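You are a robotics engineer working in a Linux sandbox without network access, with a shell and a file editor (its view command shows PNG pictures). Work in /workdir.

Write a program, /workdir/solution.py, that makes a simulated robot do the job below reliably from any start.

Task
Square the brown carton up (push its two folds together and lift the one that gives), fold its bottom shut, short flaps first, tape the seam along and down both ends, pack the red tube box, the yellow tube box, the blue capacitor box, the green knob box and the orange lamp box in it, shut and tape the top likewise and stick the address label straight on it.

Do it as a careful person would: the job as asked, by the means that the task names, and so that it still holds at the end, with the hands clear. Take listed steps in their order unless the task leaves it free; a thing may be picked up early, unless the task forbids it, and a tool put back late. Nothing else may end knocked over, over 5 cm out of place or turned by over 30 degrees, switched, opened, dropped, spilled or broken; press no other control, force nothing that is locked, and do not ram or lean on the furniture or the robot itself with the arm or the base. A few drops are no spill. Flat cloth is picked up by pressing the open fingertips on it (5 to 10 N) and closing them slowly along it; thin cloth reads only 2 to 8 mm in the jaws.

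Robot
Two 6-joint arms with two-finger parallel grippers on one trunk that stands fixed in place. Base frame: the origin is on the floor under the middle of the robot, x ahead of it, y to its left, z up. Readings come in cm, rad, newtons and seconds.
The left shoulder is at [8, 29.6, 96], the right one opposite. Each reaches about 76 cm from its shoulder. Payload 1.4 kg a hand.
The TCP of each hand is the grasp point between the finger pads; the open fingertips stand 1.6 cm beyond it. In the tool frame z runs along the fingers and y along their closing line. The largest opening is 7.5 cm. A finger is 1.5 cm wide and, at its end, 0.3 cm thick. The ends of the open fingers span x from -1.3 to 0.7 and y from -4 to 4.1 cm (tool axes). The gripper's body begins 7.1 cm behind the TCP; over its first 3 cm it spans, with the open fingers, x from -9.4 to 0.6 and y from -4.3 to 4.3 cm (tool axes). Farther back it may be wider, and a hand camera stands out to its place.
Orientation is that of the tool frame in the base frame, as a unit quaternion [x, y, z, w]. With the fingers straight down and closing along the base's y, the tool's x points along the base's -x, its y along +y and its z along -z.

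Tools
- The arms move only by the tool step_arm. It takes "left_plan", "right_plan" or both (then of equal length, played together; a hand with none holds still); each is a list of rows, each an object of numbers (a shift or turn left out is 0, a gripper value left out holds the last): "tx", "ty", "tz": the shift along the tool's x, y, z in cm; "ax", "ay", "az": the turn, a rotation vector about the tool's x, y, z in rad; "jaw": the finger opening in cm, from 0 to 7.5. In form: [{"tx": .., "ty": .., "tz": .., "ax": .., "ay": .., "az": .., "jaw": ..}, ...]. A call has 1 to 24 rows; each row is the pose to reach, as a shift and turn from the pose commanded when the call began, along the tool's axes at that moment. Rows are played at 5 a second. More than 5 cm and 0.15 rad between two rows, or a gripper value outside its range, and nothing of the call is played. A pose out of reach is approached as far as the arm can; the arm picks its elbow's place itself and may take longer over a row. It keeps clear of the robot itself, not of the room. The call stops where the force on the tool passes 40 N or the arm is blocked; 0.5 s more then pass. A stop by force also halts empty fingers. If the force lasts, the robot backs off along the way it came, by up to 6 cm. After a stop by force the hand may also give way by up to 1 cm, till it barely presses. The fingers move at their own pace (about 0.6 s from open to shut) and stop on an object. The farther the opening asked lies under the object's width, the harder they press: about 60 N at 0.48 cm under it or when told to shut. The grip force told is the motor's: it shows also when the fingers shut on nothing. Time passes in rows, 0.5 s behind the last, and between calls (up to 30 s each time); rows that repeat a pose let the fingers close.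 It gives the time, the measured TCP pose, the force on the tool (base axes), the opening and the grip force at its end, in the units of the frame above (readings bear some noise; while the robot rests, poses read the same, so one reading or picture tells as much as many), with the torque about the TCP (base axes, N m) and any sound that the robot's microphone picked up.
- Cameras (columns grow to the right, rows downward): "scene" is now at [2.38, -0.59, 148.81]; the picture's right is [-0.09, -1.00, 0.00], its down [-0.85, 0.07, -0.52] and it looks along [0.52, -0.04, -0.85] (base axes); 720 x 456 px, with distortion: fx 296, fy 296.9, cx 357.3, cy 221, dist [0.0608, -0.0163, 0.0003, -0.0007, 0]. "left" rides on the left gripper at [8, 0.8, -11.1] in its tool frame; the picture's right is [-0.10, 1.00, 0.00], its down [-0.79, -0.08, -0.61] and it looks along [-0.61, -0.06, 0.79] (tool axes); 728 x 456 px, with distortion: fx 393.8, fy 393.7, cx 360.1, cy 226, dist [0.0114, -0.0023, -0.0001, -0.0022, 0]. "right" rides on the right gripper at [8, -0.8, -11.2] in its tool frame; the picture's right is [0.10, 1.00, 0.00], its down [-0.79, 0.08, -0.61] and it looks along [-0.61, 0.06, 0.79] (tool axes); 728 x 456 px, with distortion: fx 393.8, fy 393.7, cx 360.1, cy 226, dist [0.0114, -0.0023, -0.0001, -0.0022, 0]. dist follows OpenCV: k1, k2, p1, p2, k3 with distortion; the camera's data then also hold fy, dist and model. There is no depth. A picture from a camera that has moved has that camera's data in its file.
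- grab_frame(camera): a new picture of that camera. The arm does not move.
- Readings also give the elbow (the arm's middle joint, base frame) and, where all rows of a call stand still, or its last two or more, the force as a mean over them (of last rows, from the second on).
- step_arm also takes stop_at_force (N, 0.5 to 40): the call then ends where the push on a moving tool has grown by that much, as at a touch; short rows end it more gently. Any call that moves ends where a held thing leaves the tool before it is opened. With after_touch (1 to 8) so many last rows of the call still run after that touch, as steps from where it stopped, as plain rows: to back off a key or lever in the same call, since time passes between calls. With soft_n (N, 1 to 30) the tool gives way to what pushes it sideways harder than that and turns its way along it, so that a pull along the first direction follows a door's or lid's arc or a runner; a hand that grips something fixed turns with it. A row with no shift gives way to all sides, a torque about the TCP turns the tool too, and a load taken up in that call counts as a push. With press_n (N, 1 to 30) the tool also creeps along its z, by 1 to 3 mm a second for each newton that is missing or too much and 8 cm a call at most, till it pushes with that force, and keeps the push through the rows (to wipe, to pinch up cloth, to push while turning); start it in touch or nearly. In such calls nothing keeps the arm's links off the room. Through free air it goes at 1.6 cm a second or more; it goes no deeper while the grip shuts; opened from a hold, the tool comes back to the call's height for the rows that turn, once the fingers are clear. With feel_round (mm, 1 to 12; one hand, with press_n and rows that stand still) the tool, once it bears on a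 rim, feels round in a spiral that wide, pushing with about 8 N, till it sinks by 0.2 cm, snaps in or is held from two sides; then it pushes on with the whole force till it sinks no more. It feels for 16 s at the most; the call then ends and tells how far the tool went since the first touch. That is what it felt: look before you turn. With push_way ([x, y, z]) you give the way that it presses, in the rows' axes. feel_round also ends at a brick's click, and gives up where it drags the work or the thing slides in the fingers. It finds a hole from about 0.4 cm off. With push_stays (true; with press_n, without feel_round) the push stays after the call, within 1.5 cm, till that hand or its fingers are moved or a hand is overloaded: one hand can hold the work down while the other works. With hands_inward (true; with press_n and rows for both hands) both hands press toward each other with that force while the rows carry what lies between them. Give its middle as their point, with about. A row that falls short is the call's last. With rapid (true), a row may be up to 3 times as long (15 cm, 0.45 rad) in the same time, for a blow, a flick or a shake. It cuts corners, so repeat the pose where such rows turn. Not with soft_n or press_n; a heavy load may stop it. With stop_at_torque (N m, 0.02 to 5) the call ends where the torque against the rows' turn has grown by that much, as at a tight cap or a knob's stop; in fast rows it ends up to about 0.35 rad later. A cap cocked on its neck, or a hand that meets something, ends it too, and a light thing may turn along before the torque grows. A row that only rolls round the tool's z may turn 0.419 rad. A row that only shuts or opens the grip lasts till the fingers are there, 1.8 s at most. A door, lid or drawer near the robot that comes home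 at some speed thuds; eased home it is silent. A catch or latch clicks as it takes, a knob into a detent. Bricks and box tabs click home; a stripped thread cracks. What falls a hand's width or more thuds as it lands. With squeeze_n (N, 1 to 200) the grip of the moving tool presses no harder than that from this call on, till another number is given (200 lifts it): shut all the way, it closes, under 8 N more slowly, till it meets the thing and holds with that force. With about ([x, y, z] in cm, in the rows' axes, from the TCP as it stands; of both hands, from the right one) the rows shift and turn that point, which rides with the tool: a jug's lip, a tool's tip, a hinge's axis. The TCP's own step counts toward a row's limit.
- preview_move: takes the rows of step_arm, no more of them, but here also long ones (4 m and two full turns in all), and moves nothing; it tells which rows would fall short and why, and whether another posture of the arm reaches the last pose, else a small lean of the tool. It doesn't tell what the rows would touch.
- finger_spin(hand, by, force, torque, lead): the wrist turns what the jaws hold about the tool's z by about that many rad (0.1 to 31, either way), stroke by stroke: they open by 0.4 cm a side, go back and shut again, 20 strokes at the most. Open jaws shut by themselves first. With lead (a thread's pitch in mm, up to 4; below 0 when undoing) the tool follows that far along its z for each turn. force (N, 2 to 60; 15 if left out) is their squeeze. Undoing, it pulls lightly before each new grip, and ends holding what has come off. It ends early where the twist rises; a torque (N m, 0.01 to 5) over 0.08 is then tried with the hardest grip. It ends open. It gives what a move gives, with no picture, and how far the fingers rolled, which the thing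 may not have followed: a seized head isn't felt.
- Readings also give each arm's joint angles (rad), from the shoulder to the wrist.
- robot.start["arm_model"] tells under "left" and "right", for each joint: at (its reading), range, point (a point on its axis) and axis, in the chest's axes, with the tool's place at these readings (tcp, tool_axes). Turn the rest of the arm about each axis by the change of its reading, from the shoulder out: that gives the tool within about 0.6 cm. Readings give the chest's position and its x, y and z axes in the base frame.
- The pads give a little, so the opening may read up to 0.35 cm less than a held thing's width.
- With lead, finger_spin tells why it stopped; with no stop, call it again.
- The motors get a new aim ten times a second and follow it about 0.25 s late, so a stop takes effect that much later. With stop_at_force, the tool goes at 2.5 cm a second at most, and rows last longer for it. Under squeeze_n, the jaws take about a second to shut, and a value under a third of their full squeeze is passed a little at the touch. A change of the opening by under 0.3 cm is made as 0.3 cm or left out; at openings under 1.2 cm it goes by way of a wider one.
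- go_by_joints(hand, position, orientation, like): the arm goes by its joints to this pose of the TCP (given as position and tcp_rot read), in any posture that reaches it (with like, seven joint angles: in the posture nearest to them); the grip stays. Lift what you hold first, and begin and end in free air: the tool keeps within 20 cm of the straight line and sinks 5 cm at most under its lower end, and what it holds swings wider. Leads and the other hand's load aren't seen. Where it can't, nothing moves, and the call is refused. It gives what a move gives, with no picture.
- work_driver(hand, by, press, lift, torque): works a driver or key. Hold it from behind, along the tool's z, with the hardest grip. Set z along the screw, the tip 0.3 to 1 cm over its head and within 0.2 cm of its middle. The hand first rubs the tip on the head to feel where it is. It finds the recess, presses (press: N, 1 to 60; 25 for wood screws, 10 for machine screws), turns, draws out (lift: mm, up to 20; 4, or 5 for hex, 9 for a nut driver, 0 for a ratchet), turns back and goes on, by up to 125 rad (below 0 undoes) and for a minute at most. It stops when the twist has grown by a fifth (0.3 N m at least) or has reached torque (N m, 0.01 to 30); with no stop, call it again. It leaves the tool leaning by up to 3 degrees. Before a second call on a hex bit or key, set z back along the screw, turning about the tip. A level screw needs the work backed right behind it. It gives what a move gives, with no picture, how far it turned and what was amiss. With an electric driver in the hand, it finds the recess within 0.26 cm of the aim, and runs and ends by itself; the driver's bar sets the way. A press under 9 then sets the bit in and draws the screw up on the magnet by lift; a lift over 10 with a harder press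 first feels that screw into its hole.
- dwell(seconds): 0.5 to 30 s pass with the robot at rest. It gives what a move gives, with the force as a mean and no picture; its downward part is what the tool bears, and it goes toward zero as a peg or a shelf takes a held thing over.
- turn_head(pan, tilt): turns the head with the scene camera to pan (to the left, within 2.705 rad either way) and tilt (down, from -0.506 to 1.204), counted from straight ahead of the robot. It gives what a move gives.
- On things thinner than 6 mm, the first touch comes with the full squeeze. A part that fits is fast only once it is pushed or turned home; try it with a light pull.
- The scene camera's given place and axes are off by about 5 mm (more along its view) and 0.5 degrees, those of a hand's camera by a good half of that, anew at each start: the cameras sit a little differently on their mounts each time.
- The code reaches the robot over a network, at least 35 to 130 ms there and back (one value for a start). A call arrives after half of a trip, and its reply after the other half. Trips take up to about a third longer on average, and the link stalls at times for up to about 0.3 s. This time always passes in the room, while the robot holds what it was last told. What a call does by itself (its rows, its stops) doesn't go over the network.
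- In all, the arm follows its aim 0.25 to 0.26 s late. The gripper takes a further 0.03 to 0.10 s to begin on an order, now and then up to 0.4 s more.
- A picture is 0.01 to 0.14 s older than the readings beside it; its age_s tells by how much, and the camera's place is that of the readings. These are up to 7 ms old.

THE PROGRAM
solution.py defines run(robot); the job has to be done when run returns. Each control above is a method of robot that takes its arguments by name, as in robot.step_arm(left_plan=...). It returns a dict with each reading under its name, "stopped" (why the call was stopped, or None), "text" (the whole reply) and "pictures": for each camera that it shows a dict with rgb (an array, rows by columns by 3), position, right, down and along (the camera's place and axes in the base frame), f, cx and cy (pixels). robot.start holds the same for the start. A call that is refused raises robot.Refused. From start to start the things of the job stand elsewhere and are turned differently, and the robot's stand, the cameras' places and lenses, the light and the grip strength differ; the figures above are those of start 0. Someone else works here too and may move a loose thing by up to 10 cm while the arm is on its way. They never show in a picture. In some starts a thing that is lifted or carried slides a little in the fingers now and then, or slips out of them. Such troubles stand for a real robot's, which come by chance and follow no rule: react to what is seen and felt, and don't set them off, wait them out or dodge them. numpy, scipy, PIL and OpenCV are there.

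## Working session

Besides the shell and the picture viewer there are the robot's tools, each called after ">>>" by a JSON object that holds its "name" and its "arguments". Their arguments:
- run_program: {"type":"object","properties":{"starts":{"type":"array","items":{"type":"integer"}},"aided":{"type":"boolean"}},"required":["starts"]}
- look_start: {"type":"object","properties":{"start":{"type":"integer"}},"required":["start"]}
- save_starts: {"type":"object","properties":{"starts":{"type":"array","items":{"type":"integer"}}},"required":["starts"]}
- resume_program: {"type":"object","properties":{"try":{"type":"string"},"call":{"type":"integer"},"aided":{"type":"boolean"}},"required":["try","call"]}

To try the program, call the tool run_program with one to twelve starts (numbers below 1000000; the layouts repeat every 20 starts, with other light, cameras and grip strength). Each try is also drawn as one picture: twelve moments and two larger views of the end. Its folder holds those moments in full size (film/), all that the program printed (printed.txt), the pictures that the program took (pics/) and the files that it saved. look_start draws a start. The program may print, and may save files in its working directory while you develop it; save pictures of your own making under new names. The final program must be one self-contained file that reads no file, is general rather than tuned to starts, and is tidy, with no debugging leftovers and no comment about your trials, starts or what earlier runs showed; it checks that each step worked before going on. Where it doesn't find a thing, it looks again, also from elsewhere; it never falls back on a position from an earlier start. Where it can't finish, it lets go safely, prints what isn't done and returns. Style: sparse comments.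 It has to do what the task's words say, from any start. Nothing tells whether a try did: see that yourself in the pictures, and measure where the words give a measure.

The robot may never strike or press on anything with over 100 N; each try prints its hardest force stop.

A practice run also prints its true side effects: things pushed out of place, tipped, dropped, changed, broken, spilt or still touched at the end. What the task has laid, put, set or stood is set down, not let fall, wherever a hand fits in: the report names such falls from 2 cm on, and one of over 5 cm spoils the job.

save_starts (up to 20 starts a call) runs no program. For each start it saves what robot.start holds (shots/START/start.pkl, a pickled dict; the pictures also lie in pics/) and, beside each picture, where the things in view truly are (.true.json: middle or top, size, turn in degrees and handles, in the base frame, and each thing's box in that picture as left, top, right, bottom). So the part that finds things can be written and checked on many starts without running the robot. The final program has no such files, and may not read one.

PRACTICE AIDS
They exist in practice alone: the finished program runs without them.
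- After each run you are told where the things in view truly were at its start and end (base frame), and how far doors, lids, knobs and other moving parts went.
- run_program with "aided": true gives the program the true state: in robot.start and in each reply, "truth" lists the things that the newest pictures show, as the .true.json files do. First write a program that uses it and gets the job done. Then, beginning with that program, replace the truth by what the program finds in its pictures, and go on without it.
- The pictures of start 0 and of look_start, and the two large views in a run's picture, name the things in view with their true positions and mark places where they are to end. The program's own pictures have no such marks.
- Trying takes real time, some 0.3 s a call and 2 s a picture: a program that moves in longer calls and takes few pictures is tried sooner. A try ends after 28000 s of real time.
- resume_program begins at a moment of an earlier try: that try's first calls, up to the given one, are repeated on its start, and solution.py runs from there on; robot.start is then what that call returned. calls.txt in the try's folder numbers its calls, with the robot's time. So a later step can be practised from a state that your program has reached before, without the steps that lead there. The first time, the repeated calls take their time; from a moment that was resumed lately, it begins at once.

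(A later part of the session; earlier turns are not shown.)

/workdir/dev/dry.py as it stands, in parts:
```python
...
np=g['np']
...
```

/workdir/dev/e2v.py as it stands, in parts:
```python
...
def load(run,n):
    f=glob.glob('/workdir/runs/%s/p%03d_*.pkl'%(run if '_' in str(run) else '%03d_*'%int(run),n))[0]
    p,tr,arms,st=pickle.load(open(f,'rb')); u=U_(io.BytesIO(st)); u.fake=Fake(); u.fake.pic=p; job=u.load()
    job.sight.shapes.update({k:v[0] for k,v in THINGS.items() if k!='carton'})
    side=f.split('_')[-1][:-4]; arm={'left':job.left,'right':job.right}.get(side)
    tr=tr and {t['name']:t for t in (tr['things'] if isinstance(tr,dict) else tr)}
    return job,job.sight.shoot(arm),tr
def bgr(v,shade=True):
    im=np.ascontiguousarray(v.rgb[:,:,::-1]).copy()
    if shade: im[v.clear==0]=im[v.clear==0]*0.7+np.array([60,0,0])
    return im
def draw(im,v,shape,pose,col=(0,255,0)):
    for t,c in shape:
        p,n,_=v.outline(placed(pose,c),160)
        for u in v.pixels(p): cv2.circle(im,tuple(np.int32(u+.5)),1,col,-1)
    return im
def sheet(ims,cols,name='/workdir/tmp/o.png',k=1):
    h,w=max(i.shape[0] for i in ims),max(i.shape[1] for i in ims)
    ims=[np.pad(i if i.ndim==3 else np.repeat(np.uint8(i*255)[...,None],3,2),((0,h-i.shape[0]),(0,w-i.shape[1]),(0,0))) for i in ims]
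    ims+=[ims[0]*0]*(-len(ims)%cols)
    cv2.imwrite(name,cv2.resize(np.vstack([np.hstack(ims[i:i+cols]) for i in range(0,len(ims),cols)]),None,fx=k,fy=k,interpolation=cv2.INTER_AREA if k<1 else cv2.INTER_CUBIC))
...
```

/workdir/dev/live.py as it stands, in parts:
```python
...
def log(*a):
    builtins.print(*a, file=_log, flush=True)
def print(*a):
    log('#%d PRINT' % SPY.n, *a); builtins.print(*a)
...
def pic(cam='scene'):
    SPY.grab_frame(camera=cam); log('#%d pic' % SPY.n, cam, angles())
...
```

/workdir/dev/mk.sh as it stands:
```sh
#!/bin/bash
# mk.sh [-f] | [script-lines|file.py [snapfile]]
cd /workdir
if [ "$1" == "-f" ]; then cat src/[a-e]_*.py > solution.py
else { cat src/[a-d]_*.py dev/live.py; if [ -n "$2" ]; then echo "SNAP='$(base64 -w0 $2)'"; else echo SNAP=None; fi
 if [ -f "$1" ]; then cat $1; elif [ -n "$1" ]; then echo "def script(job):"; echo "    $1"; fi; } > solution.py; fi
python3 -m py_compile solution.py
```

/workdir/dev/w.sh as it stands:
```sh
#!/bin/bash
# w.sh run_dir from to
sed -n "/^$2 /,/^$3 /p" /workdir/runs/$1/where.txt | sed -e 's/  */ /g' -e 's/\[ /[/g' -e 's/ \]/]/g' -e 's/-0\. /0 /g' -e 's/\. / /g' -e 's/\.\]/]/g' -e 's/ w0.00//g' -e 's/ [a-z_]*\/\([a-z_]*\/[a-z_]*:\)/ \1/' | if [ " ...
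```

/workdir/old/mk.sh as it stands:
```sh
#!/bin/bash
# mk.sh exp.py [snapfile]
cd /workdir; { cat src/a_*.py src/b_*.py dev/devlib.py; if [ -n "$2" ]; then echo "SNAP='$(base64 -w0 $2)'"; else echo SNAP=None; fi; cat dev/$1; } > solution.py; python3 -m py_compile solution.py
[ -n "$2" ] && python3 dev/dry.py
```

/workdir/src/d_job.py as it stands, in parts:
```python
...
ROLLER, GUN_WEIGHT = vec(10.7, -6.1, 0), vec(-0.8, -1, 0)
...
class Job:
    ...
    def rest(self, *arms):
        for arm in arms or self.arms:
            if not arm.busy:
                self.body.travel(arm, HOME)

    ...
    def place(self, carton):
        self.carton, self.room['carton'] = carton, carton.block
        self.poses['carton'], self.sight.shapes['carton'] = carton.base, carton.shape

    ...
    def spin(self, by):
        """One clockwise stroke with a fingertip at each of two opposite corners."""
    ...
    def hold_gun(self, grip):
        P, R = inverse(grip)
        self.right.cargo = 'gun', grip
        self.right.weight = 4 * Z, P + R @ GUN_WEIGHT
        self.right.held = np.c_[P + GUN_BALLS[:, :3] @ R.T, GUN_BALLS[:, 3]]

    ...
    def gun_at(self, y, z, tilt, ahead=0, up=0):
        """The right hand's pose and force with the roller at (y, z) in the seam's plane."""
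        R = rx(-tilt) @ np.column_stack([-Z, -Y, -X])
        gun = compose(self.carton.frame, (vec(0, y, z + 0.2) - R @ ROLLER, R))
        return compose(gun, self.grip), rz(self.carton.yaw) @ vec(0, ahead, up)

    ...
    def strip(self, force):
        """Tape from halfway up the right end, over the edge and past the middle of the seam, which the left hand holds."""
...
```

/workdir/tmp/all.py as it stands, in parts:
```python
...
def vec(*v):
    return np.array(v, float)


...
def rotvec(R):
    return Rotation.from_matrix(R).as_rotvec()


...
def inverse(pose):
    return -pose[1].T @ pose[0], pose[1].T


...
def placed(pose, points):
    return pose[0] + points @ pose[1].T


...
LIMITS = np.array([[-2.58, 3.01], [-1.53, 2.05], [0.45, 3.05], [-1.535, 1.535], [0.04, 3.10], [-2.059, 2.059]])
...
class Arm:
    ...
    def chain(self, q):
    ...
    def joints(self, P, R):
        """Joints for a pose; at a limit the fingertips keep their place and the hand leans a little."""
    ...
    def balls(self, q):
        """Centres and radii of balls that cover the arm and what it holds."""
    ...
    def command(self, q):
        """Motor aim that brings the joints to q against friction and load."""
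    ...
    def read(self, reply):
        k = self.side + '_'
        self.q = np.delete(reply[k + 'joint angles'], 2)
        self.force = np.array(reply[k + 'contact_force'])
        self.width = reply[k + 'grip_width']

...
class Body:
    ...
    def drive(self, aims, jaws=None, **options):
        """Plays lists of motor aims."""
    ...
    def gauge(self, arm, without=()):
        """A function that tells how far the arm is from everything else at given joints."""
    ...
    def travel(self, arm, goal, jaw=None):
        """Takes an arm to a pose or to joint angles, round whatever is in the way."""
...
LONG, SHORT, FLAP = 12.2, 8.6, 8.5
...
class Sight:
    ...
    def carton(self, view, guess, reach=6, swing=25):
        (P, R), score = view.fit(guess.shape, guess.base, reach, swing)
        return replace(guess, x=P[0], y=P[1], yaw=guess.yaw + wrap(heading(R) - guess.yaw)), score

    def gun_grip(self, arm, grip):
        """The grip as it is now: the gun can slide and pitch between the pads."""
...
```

```bash
cd /workdir && cat > tmp/h1.py <<'E'
exec(open('dev/e2v.py').read())
import re
np.set_printoptions(precision=1)
for s in (16,11,2,0,7,13,14,17):
    L=open('runs/076_start%d/log.txt'%s).read()
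    for n in [int(x) for x in re.findall(r'#(\d+)   grip',L)][:2]:
        job,v,tr=load('076_start%d'%s,n); arm=job.right; c=job.carton
        job.hold_gun(job.sight.gun_grip(arm,job.grip))
        at=placed(inverse(job.grip),ROLLER); wall=-LONG-1.2
        for p in ((wall,-2,5,7.5,1),(wall,-1.5,5,7.5,1)):
            pose,f=job.gun_at(*p); q=arm.joints(*pose); arm.load=f,at; aim=arm.command(q)
        d=arm.chain(aim)[0]-arm.chain(q)[0]
        print(s,n,vec(c.x,c.y,c.yaw),'q',np.degrees(q),'aim-q',np.degrees(aim-q),'room %.1f'%np.degrees(np.minimum(aim-LIMITS[:,0],LIMITS[:,1]-aim)).min(),'d %.1f'%np.linalg.norm(d),'rot %.1f'%np.degrees(np.linalg.norm(rotvec(arm.chain(aim)[1]@arm.chain(q)[1].T))))
print(np.degrees(LIMITS).T)
E
python3 tmp/h1.py; grep -n "^38[0-3]" runs/076_start16/calls.txt | cut -c1-300; dev/w.sh 076_start16 378 384 R;  dev/w.sh 076_start2 355 362 R
```

```text
16 297 [38.7 -3.4 17.2] q [ 21.6 -24.9 126.3   1.8  95.2  -5.4] aim-q [ 2.4 -0.1 -3.  -6.1 -7.8  7.9] room 51.5 d 6.8 rot 15.7
16 377 [40.9 -0.1  0.6] q [ 38.7 -21.1 123.4   4.3 127.5   5.1] aim-q [  2.2  -0.1  -3.7 -11.6  -6.6  10.2] room 55.0 d 8.8 rot 24.3
11 302 [39.7 -2.8 19.9] q [ 20.  -23.3 125.3  -1.4  91.6  -3.4] aim-q [ 2.5 -2.8 -2.9 -5.2 -7.9  7.8] room 52.4 d 7.9 rot 16.6
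11 381 [40.2  0.2  4.9] q [ 36.8 -23.3 125.    1.1 122.    6. ] aim-q [  2.2  -0.1  -3.6 -10.6  -6.8  10.2] room 53.3 d 8.6 rot 22.9
2 279 [41.  -2.5 19.4] q [ 19.8 -14.7 120.5  -2.1  92.3  -4.2] aim-q [ 2.6 -2.9 -2.9 -5.1 -7.5  8.1] room 57.1 d 8.1 rot 16.6
2 359 [40.6  0.1  2.1] q [ 36.4 -18.3 122.2   3.7 124.9   6.1] aim-q [  2.3  -0.2  -3.6 -10.9  -6.6  10.3] room 56.1 d 8.7 rot 23.5
0 339 [41.  -2.1 21. ] q [ 18.6 -12.2 118.4   1.3  88.3  -5.8] aim-q [ 2.7 -3.  -2.8 -4.6 -7.9  7.9] room 59.2 d 8.0 rot 16.0
0 419 [40.7  0.3  3.8] q [ 34.  -16.6 121.5   4.5 119.6   3.7] aim-q [  2.4  -2.9  -3.6 -10.5  -6.9  10.3] room 56.8 d 9.9 rot 24.9
7 301 [40.7 -2.4 17.5] q [ 22.1 -17.3 121.    0.3  97.8  -1.5] aim-q [ 2.5 -0.2 -3.  -5.7 -7.5  7.9] room 56.7 d 6.9 rot 15.6
7 382 [39.6 -0.3 -0.4] q [ 40.8 -22.7 123.4   7.8 132.6  10.8] aim-q [  2.1  -0.1  -3.7 -11.9  -6.4  10.3] room 51.5 d 8.7 rot 24.8
13 324 [38.9 -2.6 20.4] q [ 20.7 -16.2 121.4   2.3  92.8  -6.1] aim-q [ 2.6 -2.9 -2.9 -5.  -7.6  8. ] room 56.2 d 7.9 rot 16.4
13 406 [40.6  0.4  1.9] q [ 36.5 -15.7 120.7   5.  125.7   3.9] aim-q [  2.3  -2.9  -3.6 -10.9  -6.6   8.1] room 57.7 d 9.7 rot 24.3
14 325 [41.4 -2.4 21.1] q [ 18.7  -8.6 110.8   8.1  89.4  -2.7] aim-q [ 2.7 -0.2 -2.7 -3.8 -8.   7.9] room 66.7 d 6.4 rot 14.2
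14 405 [40.3  0.4  3. ] q [ 35.2 -17.3 121.5   2.9 122.1   7.6] aim-q [  2.3  -0.2  -3.6 -10.5  -6.4   8.2] room 56.8 d 8.5 rot 21.3
17 341 [40.5 -2.2 20.4] q [ 20.  -12.  118.6   1.3  91.7  -6.5] aim-q [ 2.7 -3.  -2.8 -4.8 -7.7  7.9] room 59.0 d 8.1 rot 16.3
17 421 [39.7  0.6  4.9] q [ 36.  -17.3 122.2   4.1 122.    2.5] aim-q [  2.4  -2.9  -3.6 -10.6  -6.8   8.1] room 56.2 d 9.8 rot 23.8
[[-147.8  -87.7   25.8  -87.9    2.3 -118. ]
 [ 172.5  117.5  174.8   87.9  177.6  118. ]]
380:380 976.1 s step_arm
381:381 976.9 s step_arm
382:382 981.9 s step_arm
383:383 983.9 s step_arm
378 974 strip/hold:1524 R [42.9 -22.1 107.4] e[-0.1 -0.3 0.6] f[5 0 0] w2.18
379 975 tried/strip:1630 R [42.8 -16.7 105.5] e[-0.2 0 -0.7] f[-4 -5 -8] w2.18
380 976 tried/strip:1631 R [43 -16.9 106.6] e[0 -0.2 0.4] f[1 -1 -9] w2.18
381 977 tried/strip:1631 R [43.2 -16.4 106.2] e[0.2 0.3 -0.1] f[0 -1 -1] w2.18
382 982 strip/roll:1616 R [42.7 -15.3 109.1] e[-0.3 -0.1 -0.4] f[1 -1 -2] w2.18
383 984 recover/hold:1524 R [42.6 -15.4 108.7] e[-0.1 -0.1 -0.4] f[0 0 -0] w2.18
384 986 tried/recover:877 R [39.9 -15.1 117.4] e[0.4 0.2 0.9] f[-2 -5 -10] w2.18
355 940 strip/take_gun:1550 R [54.4 -49.7 82.1] e[-0.3 0.3 -0.9] f[0 2 -9] w2.18
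356 945 tried/strip:1625 R [53.6 -41.3 99.7] e[10.3 -19.8 -7.1] f[10 -4 1] w2.18
357 951 tried/strip:1625 R [48.8 -28.9 105.9] e[5.5 -7.4 -1] f[8 -1 -1] w2.18
358 955 tried/strip:1625 R [43.3 -21.7 107.1] e[0 -0.2 0.3] f[6 1 1] w2.18
359 955 gun_grip/shoot:726 R [43.3 -21.7 107.1] e[0 -0.2 0.3] f[6 1 1] w2.18
360 957 strip/hold:1524 R [43.3 -21.7 107.2] e[0 -0.2 0.4] f[5 0 -1] w2.18
361 959 tried/strip:1630 R [43.6 -16.3 105.2] e[-0.1 0.1 -1] f[-4 -5 -8] w2.18
362 960 tried/strip:1631 R [43.6 -16.6 106.5] e[-0.1 -0.2 0.4] f[0 0 -8] w2.18
```

```bash
cd /workdir && f(){ sed -e 's/  */ /g' -e 's/\[ /[/g' -e 's/ \]/]/g' runs/076_start$1/log.txt; }; for s in 1 14 2 0 17 7; do echo == $s; f $s | sed -n '/ pack$/,$p' | sed -n '/turn_round/,/strip\|END/p' | grep -v REALIGN | sed -e 's/ z .*//' | cut -c1-200; done
```

```text
== 1
#694 t=1750 turn_round 19
#694 t=1750 spin 183.4
#705 carton upright 0 [38. -3. -26.3] moved [1.6 -0.7 1.7] 0.91 err [0.1 0.1 0.7]
#705 t=1785 spin 137.7
#712 STOP spin/look/rest:867 stopped in row 18 (left hand): the arm was blocked (forearm on something outside); the commanded pose is now the measured one | [6.1 4.5 2.5] [0.2 -0.4 -0.7]
#712 PRINT Stopped: stopped in row 18 (left hand): the arm was blocked (forearm on something outside); the commanded pose is now the measured one
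script:1861 | seal:1668 | turn_round:1206 | spin:1199 | look:967 | rest:867
#713 pic scene btf=90 bw=92 fbf=90 ftf=90 lbf=90 ltf=90 lw=88 rtf=90
#713 t=1815 recover
END #719 t=1832 real 2042
== 14
#688 t=1786 turn_round 19
#688 t=1786 spin 182.5
#698 carton upright 0 [39.7 -2.7 -25.7] moved [0.6 -0.4 2.3] 0.95 err [-0. 0.2 1.3]
#698 t=1819 spin 138.3
#706 STOP spin/look/rest:867 stopped in row 17 (left hand): the arm was blocked (forearm on something outside); the commanded pose is now the measured one | [2.2 -2.9 4.6] [-0.4 0.1 0.1]
#706 PRINT Stopped: stopped in row 17 (left hand): the arm was blocked (forearm on something outside); the commanded pose is now the measured one
script:1861 | seal:1668 | turn_round:1206 | spin:1199 | look:967 | rest:867
#707 pic scene btf=90 bw=92 fbf=90 ftf=90 lbf=90 ltf=90 lw=88 rtf=90
#707 t=1850 recover
END #713 t=1868 real 1933
== 2
#636 t=1668 turn_round 19
#636 t=1668 spin 183.0
#646 carton upright 0 [39.3 -2.3 -23.4] moved [0.3 -0.3 4.6] 0.95 err [-0.2 -0.3 0.6]
#646 t=1702 spin 140.6
#659 carton upright 0 [41.1 -0.9 -106.] moved [0.6 -0.9 12.] 0.95 err [-0.3 -0.2 0.]
#659 t=1746 spin 58.0
#671 carton upright 0 [41.1 -0.9 -105.7] moved [0.3 -0.4 12.3] 0.94 err [-0.2 -0.2 0.3]
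#671 t=1782 spin 58.3
#683 carton upright 0 [41.1 -0.9 -105.7] moved [0.3 -0.5 12.3] 0.94 err [-0.2 -0.3 0.3]
#683 t=1817 spin 58.3
#695 carton upright 0 [41.1 -0.9 -105.7] moved [0.3 -0.4 12.3] 0.94 err [-0.2 -0.2 0.3]
#695 t=1853 spin 58.3
#707 carton upright 0 [41.1 -0.9 -105.7] moved [0.3 -0.4 12.3] 0.95 err [-0.2 -0.2 0.3]
#707 PRINT Stopped: the carton does not turn
script:1861 | seal:1668 | turn_round:1207
#708 pic scene btf=90 ftf=90 ltf=90
#708 t=1888 recover
END #708 t=1888 real 1945
== 0
#703 t=1752 turn_round 19
#703 t=1752 spin 181.4
#713 carton upright 0 [40.7 -1.6 -27.2] moved [0.8 -0.3 0.8] 0.81 err [0.3 0. -0.2]
#713 t=1785 spin 136.8
#723 carton upright 0 [41. -0.1 -116.5] moved [0.5 -0.1 1.5] 0.87 err [0.3 -0.2 -0.5]
#723 t=1824 spin 47.5
#733 carton upright 0 [40.4 -0.3 -161.4] moved [-0.1 -0.3 2.6] 0.88 err [0.2 -0.2 0.6]
#733 t=1855 strip 8.5
== 17
#702 t=1800 turn_round 19
#702 t=1800 spin 182.9
#712 carton upright 0 [39.6 -2. -26.5] moved [0.4 -0.1 1.5] 0.88 err [-0. 0.2 0.5]
#712 t=1833 spin 137.5
#722 carton upright 0 [40.6 0.3 -116.6] moved [0.1 0.3 1.4] 0.91 err [-0.1 0. 0.4]
#722 t=1873 spin 47.4
#732 carton upright 0 [40. -0.1 -160.6] moved [-0.5 -0.1 3.4] 0.90 err [-0.1 -0. 1.4]
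#732 t=1904 strip 8.5
== 7
#666 t=1724 turn_round 19
#666 t=1724 spin 184.8
#676 carton upright 0 [38.8 -2.8 -19.2] moved [1.2 -0.7 8.8] 0.94 err [-0.1 -0.1 -0.2]
#676 t=1758 spin 144.8
#686 carton upright 0 [38.6 -2.6 -22.3] moved [-0.2 -0.1 5.7] 0.94 err [-0.2 -0.1 -0.3]
#686 t=1792 spin 141.7
#697 carton upright 0 [39.9 -0.5 -116.6] moved [0.4 -0.5 1.4] 0.90 err [-0.4 0.1 0.4]
#697 t=1836 spin 47.4
#706 carton upright 0 [39.7 -0.3 -160.3] moved [0.2 -0.3 3.7] 0.92 err [-0.3 0.5 -0.3]
#706 t=1866 strip 8.5
```

View /workdir/runs/076_start14/film.png

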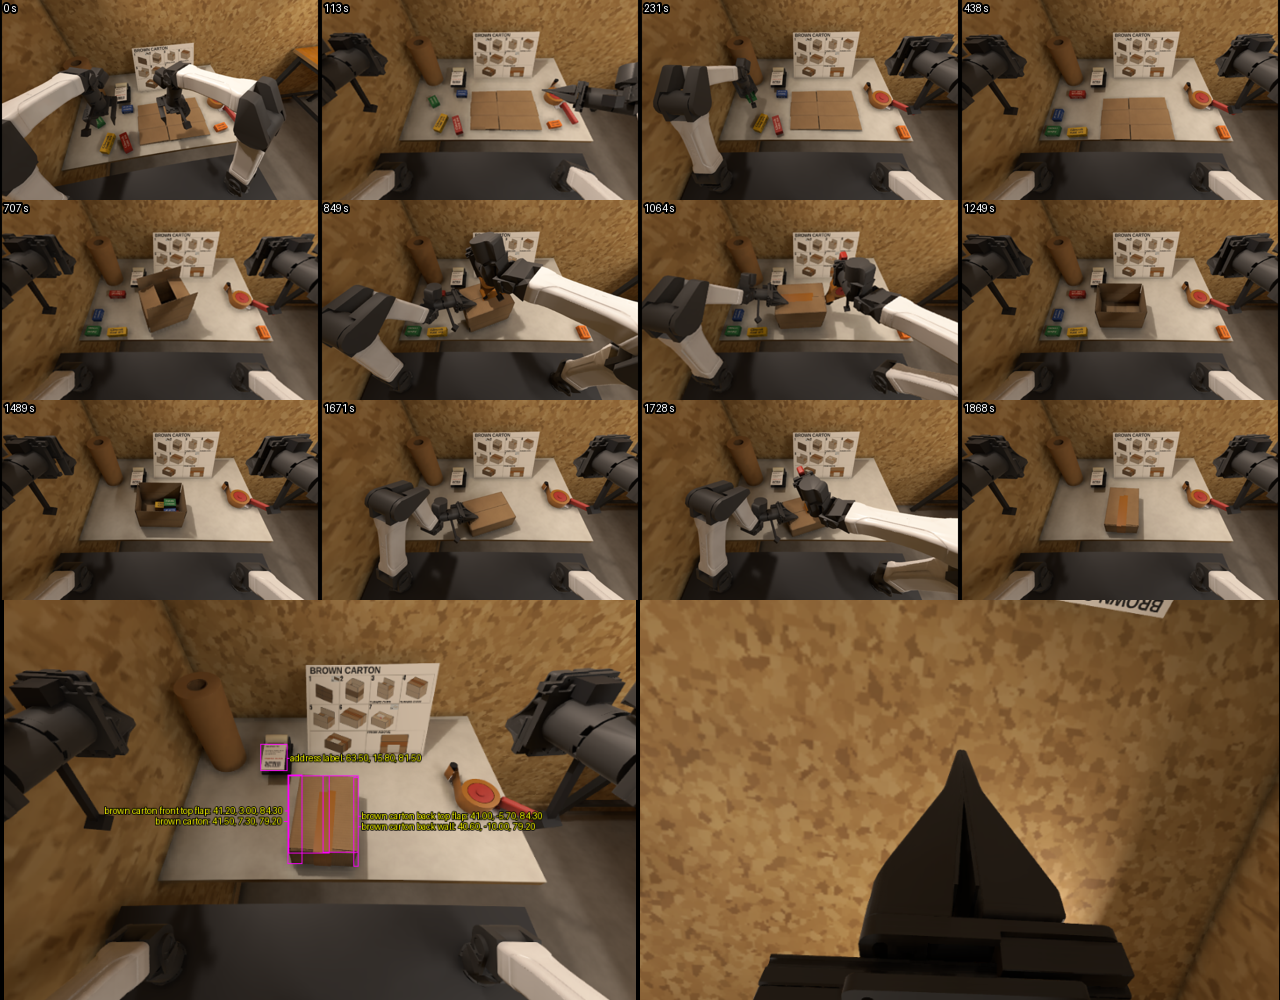

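```bash
cd /workdir && dev/w.sh 076_start14 699 708; dev/w.sh 076_start2 647 671 | grep -v "rest\|shoot"; dev/w.sh 076_start0 714 720
```

```text
699 1825 turn_round/spin:1194 L [36.8 30.5 119.3] e[-0.5 0.4 0.5] f[1 -1 3] R [46.7 -16.9 89.3] e[0.3 -1 2.4] f[-9 0 -2]
700 1826 turn_round/spin:1194 L [36.8 30.5 119.3] e[-0.5 0.4 0.5] f[1 -2 1] R [46.3 -16 86.8] e[-0.1 0 -0.2] f[-6 0 -0]
701 1831 turn_round/spin:1194 L [35.4 12.4 90.7] e[2.5 1.9 3.7] f[1 0 2] R [46.3 -15.8 86.9] e[-0.1 0.2 -0.1] f[-7 0 -1]
702 1832 turn_round/spin:1194 L [32.7 10.7 86.8] e[-0.2 0.2 -0.2] f[2 0 3] R [46.3 -15.8 86.9] e[-0.1 0.2 -0.1] f[-6 0 -1]
703 1838 turn_round/spin:1195 L [47.1 10.1 82] e[-6.7 4.3 -5] f[-8 3 0] R [33.1 -12.3 82] e[5.9 -6.6 -4.9] f[6 1 -2]
704 1840 turn_round/spin:1195 L [50.7 7.6 82.1] e[-3.1 1.9 -4.8] f[-11 3 -0] R [30.6 -9.7 81.7] e[3.3 -3.9 -5.2] f[0 -8 3]
705 1846 look/rest:867 L [42.3 19.8 105] e[5 -10.4 -13.7] f[5 -1 2] R [30.6 -9.7 81.7] e[3.3 -4 -5.3] f[-2 -6 4]
706 1850 look/rest:867 L [31.2 25.3 111.8] e[-6 -4.9 -6.9] f[2 -3 5] R [30.6 -9.7 81.7] e[3.4 -3.9 -5.2] f[0 0 0]
707 1850 L [31.2 25.3 111.8] e[0 0 -0] f[2 -3 5] R [30.6 -9.7 81.7] e[0 0 -0] f[0 0 0]
708 1851 give_up/recover:877 L [29.1 23.7 119.3] e[0.6 -0.5 -0] f[2 3 -4] R [30.6 -9.7 81.7] e[0 0 -0] f[-1 -1 -0]
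647 1708 turn_round/spin:1194 L [37.1 30.1 118.7] e[-0.5 0.2 0.5] f[1 -1 2] R [46.7 -16.4 89.3] e[0.1 -1.2 2.4] f[-10 1 -2]
648 1709 turn_round/spin:1194 L [37.1 30.1 118.7] e[-0.5 0.2 0.5] f[1 -1 3] R [46.3 -15.4 86.7] e[-0.2 -0.2 -0.3] f[-10 0 -1]
649 1715 turn_round/spin:1194 L [34.7 12.3 90.7] e[2.6 1.6 3.7] f[1 1 2] R [46.4 -15.2 86.9] e[-0.2 0 -0.1] f[-8 -1 -2]
650 1716 turn_round/spin:1194 L [32 10.8 86.8] e[-0.1 0.1 -0.2] f[1 0 1] R [46.4 -15.2 86.9] e[-0.2 0 -0.1] f[-8 0 -1]
651 1722 turn_round/spin:1195 L [46.4 10.5 82] e[-7.4 4.7 -4.9] f[-8 4 -0] R [33.7 -12.5 82.1] e[6.5 -6.8 -4.8] f[6 1 -1]
652 1724 turn_round/spin:1195 L [52.1 5.9 82.3] e[-1.7 0.2 -4.6] f[-11 6 -0] R [29.2 -7.2 81.7] e[1.9 -1.4 -5.3] f[-1 -7 -0]
660 1752 turn_round/spin:1194 L [37.1 30.6 118.2] e[-0.5 0.6 0.1] f[-2 -2 -4] R [35.1 -12.8 94.5] e[5.9 -3.1 7.6] f[0 -1 3]
661 1754 turn_round/spin:1194 L [37.1 30.6 118.2] e[-0.5 0.6 0.1] f[-1 0 -3] R [29.2 -9.8 86.7] e[0.1 -0.1 -0.3] f[1 -1 3]
662 1760 turn_round/spin:1194 L [53 11.2 92.6] e[0 3.2 5.6] f[-8 3 -1] R [29.3 -9.8 86.7] e[0.1 -0.1 -0.3] f[1 -1 3]
663 1761 turn_round/spin:1194 L [52.9 8 86.9] e[-0.1 0 -0.1] f[-9 3 0] R [29.3 -9.8 86.7] e[0.1 -0.1 -0.3] f[0 -1 3]
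664 1763 turn_round/spin:1195 L [52.8 8 82] e[-1.3 2.7 -5] f[2 0 3] R [29.1 -9.9 82.4] e[1.5 -3.7 -4.6] f[1 -1 3]
714 1790 turn_round/spin:1194 L [37 30.4 119] e[-0.5 0.3 0.2] f[3 -1 4] R [46.9 -15.1 86.7] e[-0.2 -0.1 -0.2] f[-7 -2 -0]
715 1796 turn_round/spin:1194 L [37.7 14.8 93.4] e[3.4 3 6.4] f[0 2 2] R [46.9 -15 86.7] e[-0.2 0 -0.3] f[-6 -2 -1]
716 1798 turn_round/spin:1194 L [34.1 11.9 86.7] e[-0.2 0.1 -0.2] f[2 1 3] R [46.9 -15 86.7] e[-0.2 0 -0.3] f[-7 -1 -1]
717 1803 turn_round/spin:1195 L [48 10.5 81.9] e[-5.7 4.7 -5] f[-7 4 2] R [33.1 -12.1 81.9] e[5.8 -6.3 -5] f[6 0 -2]
718 1808 turn_round/spin:1195 L [53.9 5.6 86.7] e[0.1 -0.1 -0.3] f[-1 -1 -5] R [27.6 -5.9 87.4] e[0.3 -0.1 0.4] f[0 0 -3]
719 1813 look/rest:867 L [43 26.4 115.9] e[5.5 -3.7 -2.9] f[3 -1 4] R [27.4 -6.2 87.5] e[0.2 -0.4 0.5] f[0 -1 -3]
720 1815 look/rest:867 L [37.1 30.2 119.5] e[-0.4 0 0.7] f[0 -2 5] R [27.4 -6.2 87.5] e[0.2 -0.4 0.5] f[1 -1 -3]
```

```bash
cd /workdir && cat > tmp/h2.py <<'E'
exec(open('dev/e2v.py').read())
np.set_printoptions(precision=1)
for s,n in ((14,707),(1,713)):
    job,v,tr=load('076_start%d'%s,n); arm=job.left; P,r=arm.balls(arm.q)
    print(s,np.degrees(arm.q),'edges',np.array(job.edges),'elbow..',P[-11:-8],'pitch',P[-5])
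    for k in job.room:
        g=job.body.gauge(arm,[x for x in job.room if x!=k])(arm.q)
        if g<5: print('   ',k,round(g,1))
    ims=[] if s==14 else ims
    ims.append(bgr(v,False))
job,v,tr=load('076_start2',659); ims.append(draw(bgr(v,False),v,job.carton.shape,job.carton.base))
sheet(ims,2)
E
python3 tmp/h2.py
```

```text
14 [ 40.9 -32.1 113.7  54.4 145.   34.1] edges [ 24.6  44.9 -59.7] elbow.. [[ -4.2  37.9 118.5]
 [ -5.4  38.9 124.3]
 [ -1.6  35.7 125.1]] pitch [ 13.4  22.6 128.1]
    wall -0.3
1 [ 35.5 -38.6 119.3  47.  140.8  26.9] edges [ 20.2  44.4 -60.2] elbow.. [[ -5.5  39.  116.4]
 [ -6.9  40.  122.2]
 [ -2.8  37.1 123.1]] pitch [ 13.4  25.6 126.4]
    wall -1.7
```

View /workdir/tmp/o.png

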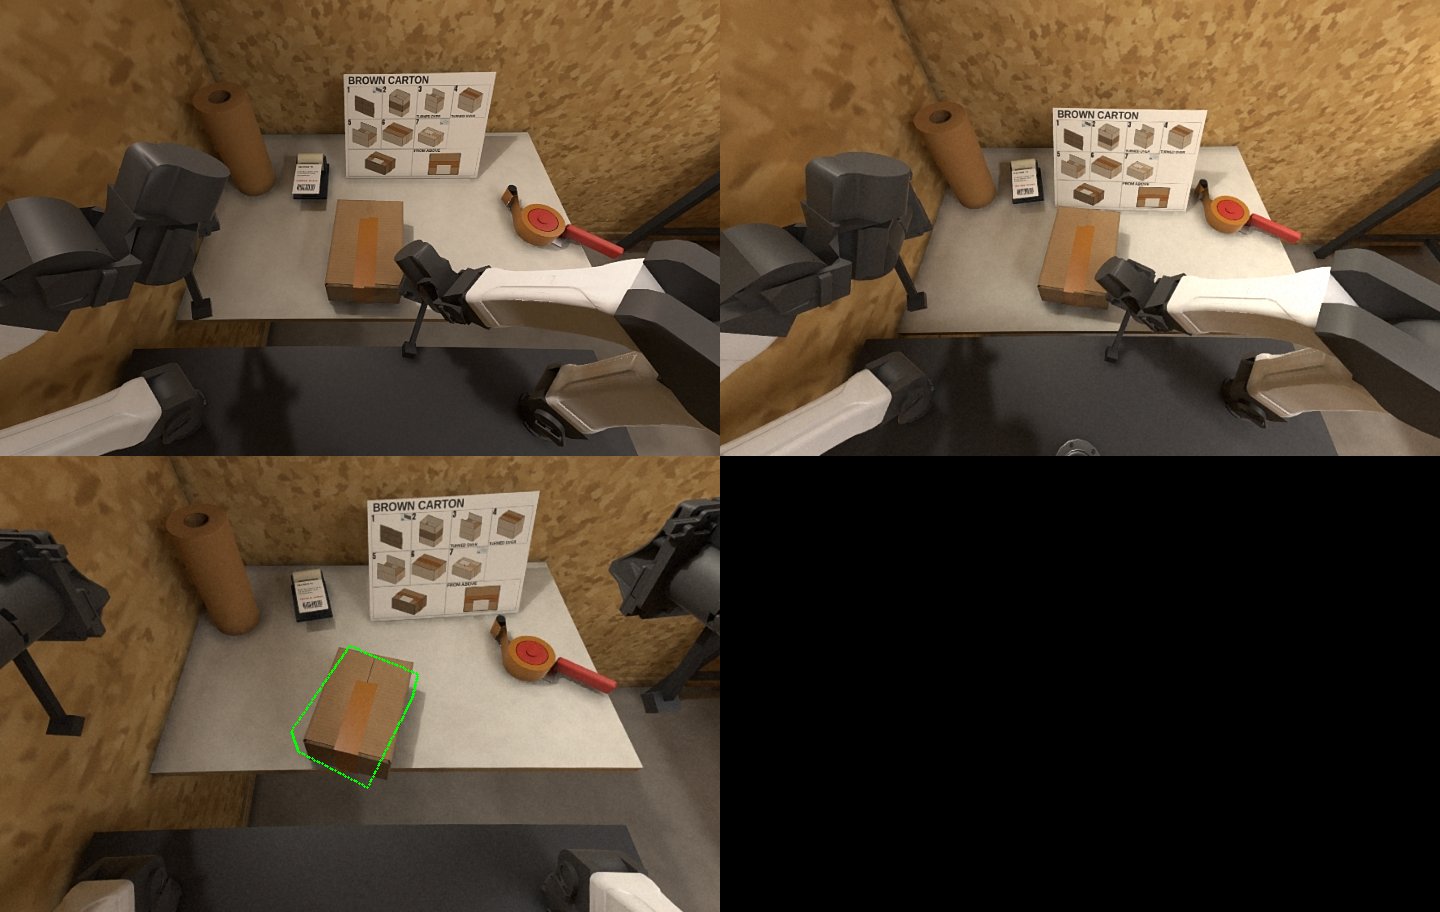

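```bash
cd /workdir && cat > tmp/h3.py <<'E'
exec(open('dev/e2v.py').read())
job,v,tr=load('076_start14',698)
job.place(job.sight.carton(v,job.carton)[0])
rec=[]
job.body.travel=lambda arm,P,jaw=None:None
job.body.track=lambda fr:rec.extend(fr)
job.look=lambda:None
for a in job.arms: a.width=0
job.spin(138.3)
Q=np.array([[a.joints(*f[a][0]) for a in job.arms] for f in rec])
g=job.body.gauge(job.right,[k for k in job.room if k!='platform'])
print(np.array([g(q[1]) for q in Q]).round(1)); print(np.degrees(Q[[0,-8,-1]]).round())
open('dev/x6.py','w').write('Q=np.array(%s)\n'%Q.round(4).tolist()+'''
def script(job):
    b=job.body; job.rest()
    old=b.note
    def note(r):
        log(SPY.n, r['stopped'], r['text'][:700]); return old(r)
    for arm,q in zip(b.arms,Q[24]): b.travel(arm,q,jaw=0)
    b.note=note
    b.drive({arm:[arm.command(q) for q in Q[25:,k]] for k,arm in enumerate(b.arms)})
    b.drive({arm:[arm.command(Q[-1,k])] for k,arm in enumerate(b.arms)})
    log(SPY.last.keys())
    pic()
''')
E
python3 tmp/h3.py && dev/mk.sh dev/x6.py
```

```text
[20.  19.8 19.6 19.5 18.9 18.4 17.8 17.3 15.8 14.4 12.9 11.5 10.2  8.8  7.5  6.3  5.1  3.9  2.8  1.8  0.9  0.1 -0.6 -1.  -1.  -1.  -1.  -1.  -1.  -1.  -1.  -1.  -1.
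 -1.  -1.  -1.  -1.  -1.  -1.   0.2  1.5  2.7  4. ]
[[[ 43.  11. 120.  37. 116.  60.]
  [  7.  31.  94.  40.  52. -35.]]

 [[ 24.  54.  61.  46.  67. -44.]
  [ 64.  13. 131.  24. 129. 105.]]

 [[ 22.  54.  50.  58.  67. -46.]
  [ 64.   2. 130.  36. 129. 106.]]]
```

>>> {"name": "run_program", "arguments": {"starts": [14]}}

```text
start 14: the program ran to its end; ended at 32 s after 13 calls; force stops 0; side effects: none; picture: runs/077_start14/film.png
truly, at the start (base frame, cm): brown carton middle [44.0, -5.7, 74.2], turned -90.0 degrees; red tube box middle [32.7, 13.3, 76.0], turned -71.0 degrees; brown carton inside top [39.5, -5.7, 82.8], turned -90.0 degrees; yellow tube box middle [33.9, 22.8, 76.0], turned -108.0 degrees; blue capacitor box middle [54.8, 12.5, 75.5], turned -1.0 degrees; green knob box middle [48.7, 29.9, 75.6], turned -57.0 degrees; orange lamp box middle [33.5, -41.7, 75.5], turned -170.0 degrees; address label middle [63.5, 15.8, 81.5], turned -90.0 degrees; brown carton front bottom flap middle [34.6, -5.7, 74.2], turned to 0.0 degrees (shut 90.0, open 0.0); brown carton left bottom flap middle [35.0, -2.2, 74.9], turned to 0.0 degrees (shut 90.0, open 0.0); brown carton back bottom flap middle [34.6, -22.7, 75.2], turned to 0.0 degrees (shut 90.0, open 0.0); brown carton left wall middle [44.0, -2.2, 74.9], turned to 2.0 degrees (shut 90.0, open 0.0); brown carton back wall middle [44.0, -22.7, 75.2], turned to 178.0 degrees (shut 90.0, open 0.0); brown carton front top flap middle [53.4, -5.7, 74.2], turned to 0.0 degrees (shut 90.0, open 0.0); brown carton left top flap middle [53.0, -2.2, 74.9], turned to 0.0 degrees (shut 90.0, open 0.0); brown carton back top flap middle [53.4, -22.7, 75.2], turned to 0.0 degrees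 (shut 90.0, open 0.0)
truly, at the end (base frame, cm): brown carton middle [44.0, -5.7, 74.2], turned -90.0 degrees; red tube box middle [32.7, 13.3, 76.0], turned -71.0 degrees; brown carton inside top [39.5, -5.7, 82.8], turned -90.0 degrees; yellow tube box middle [33.9, 22.8, 76.0], turned -108.0 degrees; blue capacitor box middle [55.6, 21.7, 75.5], turned -3.0 degrees; green knob box middle [48.7, 29.9, 75.6], turned -57.0 degrees; address label middle [63.5, 15.8, 81.5], turned -90.0 degrees; brown carton front bottom flap middle [34.6, -5.7, 74.2], turned to 0.0 degrees (shut 90.0, open 0.0); brown carton left bottom flap middle [35.0, -2.2, 74.9], turned to 0.0 degrees (shut 90.0, open 0.0); brown carton left top flap middle [53.0, -2.2, 74.9], turned to 0.0 degrees (shut 90.0, open 0.0); brown carton left wall middle [44.0, -2.2, 74.9], turned to 2.0 degrees (shut 90.0, open 0.0); brown carton front top flap middle [53.4, -5.7, 74.2], turned to 0.0 degrees (shut 90.0, open 0.0); brown carton back bottom flap middle [34.6, -22.7, 75.2], turned to 0.0 degrees (shut 90.0, open 0.0); brown carton right bottom flap middle [35.0, -26.2, 74.5], turned to -0.0 degrees (shut 90.0, open 0.0); label feeder middle [68.4, 15.8, 77.7], turned -90.0 degrees; brown carton back wall middle [44.0, -22.7, 75.2], turned to 178.0 degrees (shut 90.0, open 0.0)
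truly, parts that move: brown carton front bottom flap turns from 90 (shut) to 0 (open) degrees: 0 at the start, 0 to 0 on the way, 0 at the end; brown carton left bottom flap turns from 90 (shut) to 0 (open) degrees: 0 at the start, 0 to 0 on the way, 0 at the end; brown carton back bottom flap turns from 90 (shut) to 0 (open) degrees: 0 at the start, 0 to 0 on the way, 0 at the end; brown carton left wall turns from 90 (shut) to 0 (open) degrees: 2 at the start, 2 to 2 on the way, 2 at the end; brown carton back wall turns from 90 (shut) to 0 (open) degrees: 178 at the start, 178 to 178 on the way, 178 at the end; brown carton front top flap turns from 90 (shut) to 0 (open) degrees: 0 at the start, 0 to 0 on the way, 0 at the end; brown carton left top flap turns from 90 (shut) to 0 (open) degrees: 0 at the start, 0 to 0 on the way, 0 at the end; brown carton back top flap turns from 90 (shut) to 0 (open) degrees: 0 at the start, 0 to 0 on the way, 0 at the end
EXC
```

```bash
cd /workdir && cat runs/077_start14/log.txt | cut -c1-420
```

```text
11 None time_s: 31.4
left_position: [50.77, 7.64, 83.07]
left_tcp_rot: [0.449, 0.859, -0.131, 0.21]
left_contact_force: [-9.9, 3.3, 0.6]
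left_moment: [0.0, -0.08, 0.13]
left_grip_width: 0.0
left_finger_force: 34.6
left_joint angles: [0.408, 0.757, 0.0, 1.405, 0.564, 1.283, -0.494]
left_elbow: [24.5, 22.01, 115.19]
right_position: [28.8, -8.09, 83.17]
right_tcp_rot: [0.22, 0.913, 0.117, 0.324]
right_contact_force: [-1.5, -6.1, 0.7]
right_moment: [0.14, 0.27, 0.23]
right_grip_width: 0.0
right_finger_force: 39.2
right_joint angles: [0.888, 0.012, 0.0, 2.585, 0.0, 2.042, 1.227]
right_elbow: [7.47, -28.19, 122.39]
right hand out of reach, approached as far as the arm can: row 6 (row 6: the arm would meet
12 None time_s: 32.2
left_position: [50.73, 7.63, 83.06]
left_tcp_rot: [0.451, 0.857, -0.132, 0.209]
left_contact_force: [-9.8, 4.0, -0.5]
left_mean force: [-9.98, 2.58, 0.04]
left_moment: [0.02, -0.06, 0.13]
left_grip_width: 0.0
left_finger_force: 34.2
left_joint angles: [0.408, 0.757, 0.0, 1.405, 0.565, 1.279, -0.499]
left_elbow: [24.5, 22.01, 115.19]
right_position: [28.8, -8.14, 83.16]
right_tcp_rot: [0.222, 0.912, 0.116, 0.324]
right_contact_force: [-0.7, -5.8, 1.8]
right_mean force: [-1.11, -5.99, 1.27]
right_moment: [0.12, 0.23, 0.24]
right_grip_width: 0.0
right_finger_force: 39.2
right_joint angles: [0.888, 0.012, 0.0, 2.583, 0.003, 2.044, 1.23]
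right_elbow: [7.47, -28.19, 122.39]
left joint
dict_keys(['stopped', 'text', 'time_s', 'left_position', 'left_tcp_rot', 'left_contact_force', 'left_mean force', 'left_moment', 'left_grip_width', 'left_finger_force', 'left_joint angles', 'left_elbow', 'right_position', 'right_tcp_rot', 'right_contact_force', 'right_mean force', 'right_moment', 'right_grip_width', 'right_finger_force', 'right_joint angles', 'right_elbow', "left joints allow a turn about the tool's 
Traceback (most recent call last):
  File "solution.py", line 1850, in run
    script(JOB)
    ~~~~~~^^^^^
  File "solution.py", line 1881, in script
    pic()
    ~~~^^
  File "solution.py", line 1840, in pic
    SPY.grab_frame(camera=cam); log('#%d pic' % SPY.n, cam, angles())
    ~~~~~~~~~~~~~~^^^^^^^^^^^^
  File "solution.py", line 1780, in f
    pickle.dump((p, r.get('truth'), {a.side: (a.q, (a.offset, a.bias), a.width) for a in b.arms}, state(False)), open('p%03d_%s.pkl' % (s.n, kw['camera']), 'wb'))
                                                                                                  ~~~~~^^^^^^^
  File "solution.py", line 1790, in state
    f = io.BytesIO(); P_(f, 2).dump(JOB); return f.getvalue()
                      ~~~~~~~~~~~~~^^^^^
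AttributeError: Can't get local object 'script.<locals>.note'

END #13 t=32 real 18
```

```bash
cd /workdir; python3 - <<'E'
import re,glob,numpy as np
for f in sorted(glob.glob('/workdir/runs/076_*/log.txt')):
    for l in open(f):
        if 'REALIGN' in l:
            v=np.array([[float(x) for x in m.split()] for m in re.findall(r'\[(.*?)\]',l)])
            if abs(v[:,:3]).max()>2.1 or abs(v).max()>4: print(f[18:-8],re.sub(' +',' ',l.strip()))
E
f(){ sed -e 's/  */ /g' -e 's/\[ /[/g' -e 's/ \]/]/g' runs/076_start$1/log.txt | grep -v REALIGN; }; echo; f 13 | sed -n '/ pack$/,$p' | cut -c1-230; f 13 | grep -E "put_aside| (red|yellow|blue|green) left" ; dev/w.sh 076_start13 470 480 L
```

```text
start0 #165 REALIGN look/rest/realign:412 [-0.4 -1.1 -0.3 0.3 1. -0.4] [-0.1 0.8 -2.2 0.9 0.4 -1.1]
start1 #643 REALIGN look/rest/realign:412 [ 0.1 -4. 0. 7. 1.9 0.4] [-0.1 -1.2 -0.3 -0.3 -0.2 -0.3]
start1 #675 REALIGN strip/rest/realign:412 [-21.3 -11.7 4.2 -4.4 -21.9 3.2] [ 0.1 1. -0.9 -0.5 -0.7 1.6]
start13 #171 REALIGN lay_out/stroke/realign:412 [-0.2 0.2 -0.1 -2. -0.6 -0.7] [-1.7 -0.5 1.2 3.4 4.3 -1.4]
start13 #182 REALIGN look/rest/realign:412 [ 0.1 -0.8 -0.7 0.3 -1.8 -1. ] [ 2.4 -0.6 0.1 -10.5 -8.2 3. ]
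start15 #659 REALIGN strip/rest/realign:412 [-33.3 -16.4 10.1 -9.1 -34.5 5.7] [ 0.2 0.7 -0. -0.7 -0.1 0.9]
start15 #744 REALIGN strip/rest/realign:412 [-25.8 -12.7 9.5 -7.6 -25.7 3.8] [ 0.1 0.9 -0.3 -0.8 -0.5 1.3]
start17 #153 REALIGN draw_out/stroke/realign:412 [-0.1 1.7 -4.6 1.9 -0.4 -0.5] [-0.2 -1.2 -0.7 -0.2 -0.6 0.7]
start17 #684 REALIGN strip/rest/realign:412 [-15.1 -9.5 5.7 -4.6 -15.2 1.6] [ 0.1 0.9 -1. 0.3 -0.2 1. ]
start2 #618 REALIGN strip/rest/realign:412 [-6.6 -5.8 3.3 -2.8 -6.9 0.3] [ 0.1 0.5 -0. 0.2 -0.6 1. ]
start2 #654 REALIGN look/rest/realign:412 [23.5 -9.5 13.9 -0.1 29.7 9.9] [ -7.8 1.6 13.7 -28.4 -6. -23.7]
start2 #657 REALIGN look/rest/realign:412 [-0.4 -1.6 1.4 -0.6 1.7 1.9] [ -0.5 11.8 6.4 -16.7 -11.6 -6.2]
start2 #666 REALIGN look/rest/realign:412 [ 24. -13.6 17. 1.8 32.8 14.2] [-10.1 -4. 18.2 -28.8 -6.9 -25.4]
start2 #669 REALIGN look/rest/realign:412 [-0.1 -1.7 1.8 1.5 2.3 1.7] [ -8.3 10.2 7.2 -15.6 -18.3 -8.4]
start2 #678 REALIGN look/rest/realign:412 [ 24.5 -13.4 17. 2.1 33.7 14.6] [-10.4 -4.1 18.2 -28.9 -7.3 -25.7]
start2 #681 REALIGN look/rest/realign:412 [ 0. -1.6 1.5 1.8 2.5 1.8] [ -8.2 10.5 7.3 -15.8 -18.6 -8.5]
start2 #690 REALIGN look/rest/realign:412 [ 24.6 -13.3 17.2 2.3 34. 14.8] [-10.5 -4.1 18.5 -29.5 -7.6 -25.8]
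start2 #693 REALIGN look/rest/realign:412 [-0.4 -1.5 1.5 1.8 1.8 1.9] [ -8.4 10.4 7.6 -15.9 -18.9 -8.6]
start2 #702 REALIGN look/rest/realign:412 [ 24.5 -13.5 17.2 2. 34. 14.6] [-10.3 -4.1 18.6 -29.4 -7.2 -26. ]
start2 #705 REALIGN look/rest/realign:412 [-0.1 -1.5 1.5 1.9 1.9 1.7] [ -8.4 10.3 7.6 -15.9 -19.1 -8.7]
start7 #648 REALIGN strip/rest/realign:412 [-25.8 -13.8 7.3 -6.9 -25.7 4.4] [ 0.3 0.4 -0. 0.1 -0.6 1.1]
start7 #781 REALIGN search/rest/realign:412 [-0.6 -1.3 -0.9 0.3 0.5 -0.6] [ 8.5 -6.6 6.4 -3.5 9.6 0.3]

#465 t=1226 pack
#465 t=1226 pack_box red
#470 red left [19.9 17.1 155.9] 0.00 err [-17.1 -27.9 0. 65.9] tilt 0
#470 t=1236 search red
#476 red left [36.7 45.8 90.4] 0.95 err [-0.3 0.8 0. 0.4] tilt 0
#479 STOP pack_box/pick/reach_for:1015 stopped in row 1 (left hand): the force on the tool passed its limit at 44 N (the readings are from after the stop); the commanded pose is now the measured one | [-1. -3.3 1.4] [0.4 0. 0.1]
#479 PRINT Trying again: stopped in row 1 (left hand): the force on the tool passed its limit at 44 N (the readings are from after the stop); the commanded pose is now the measured one
#479 t=1254 recover
#483 t=1262 pack_box red
#483 t=1262 put_aside red
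#483 t=1262 draw_out red
#484 PRINT Trying again: the red box is out of reach
#484 t=1266 recover
#484 t=1266 pack_box red
#484 t=1266 put_aside red
#484 t=1266 draw_out red
#485 PRINT Trying again: the red box is out of reach
#485 t=1267 recover
#485 t=1267 pack_box red
#485 t=1267 put_aside red
#485 t=1267 draw_out red
#486 PRINT Stopped: the red box is out of reach
script:1861 | pack:1439 | pack_box:1417 | put_aside:1388 | draw_out:1307
#487 pic scene btf=1 ftf=0 ltf=0 lw=89 rtf=0 rw=89
#487 t=1268 recover
END #487 t=1268 real 1269
#64 t=163 put_aside yellow
#71 yellow left [36.3 30.7 -5.4] 1.00 err [0.4 0. 0. -0.4] tilt 0
#85 t=202 put_aside green
#89 green left [48.4 19.1 -83.3] 1.00 err [-0.1 -0.3 0. -0.3] tilt 0
#104 t=236 put_aside red
#108 red left [30. 17.4 -1.9] 0.99 err [0. -0.2 0. 0.1] tilt 0
#470 red left [19.9 17.1 155.9] 0.00 err [-17.1 -27.9 0. 65.9] tilt 0
#476 red left [36.7 45.8 90.4] 0.95 err [-0.3 0.8 0. 0.4] tilt 0
#483 t=1262 put_aside red
#484 t=1266 put_aside red
#485 t=1267 put_aside red
script:1861 | pack:1439 | pack_box:1417 | put_aside:1388 | draw_out:1307
470 1236 reach_for/shoot:726 L [33.6 31 81.5] e[-0.4 -0.3 -0.1] f[0 -2 2] w6.99
471 1242 search/rest:867 L [39.9 29.1 109.6] e[1.3 -0.9 -6.8] f[0 0 -4] w6.99
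472 1243 search/rest:867 L [38 30.2 116.9] e[-0.6 0.2 0.5] f[-1 0 -4] w6.99
473 1243 sweep/shoot:726 L [38 30.2 116.9] e[-0.6 0.2 0.5] f[-1 0 -4] w6.99
474 1249 pick/reach_for:1003 L [38.4 38.3 82.8] e[1.5 -0.3 1.1] f[1 -2 2] w6.99
475 1250 pick/reach_for:1003 L [37.6 38.7 81.5] e[0.8 0.1 -0.1] f[1 -1 3] w6.99
476 1250 reach_for/shoot:726 L [37.6 38.7 81.5] e[0.8 0.1 -0.1] f[1 -1 3] w6.99
477 1252 pick/reach_for:1014 L [36.7 44.7 79.1] e[0.1 -1.8 0.7] f[-6 -17 8] w6.16
478 1252 pick/reach_for:1015 L [36.6 44.9 79] e[0 -1.6 0.5] f[3 -24 18] w6.11
479 1254 pick/reach_for:1015 L [36.6 44.5 79.1] e[-0.1 -2 0.6] f[-1 -3 1] w6.14
480 1255 tried/recover:877 L [37.1 44.3 87.5] e[0.5 0.9 0.5] f[-1 2 -3] w6.14
```

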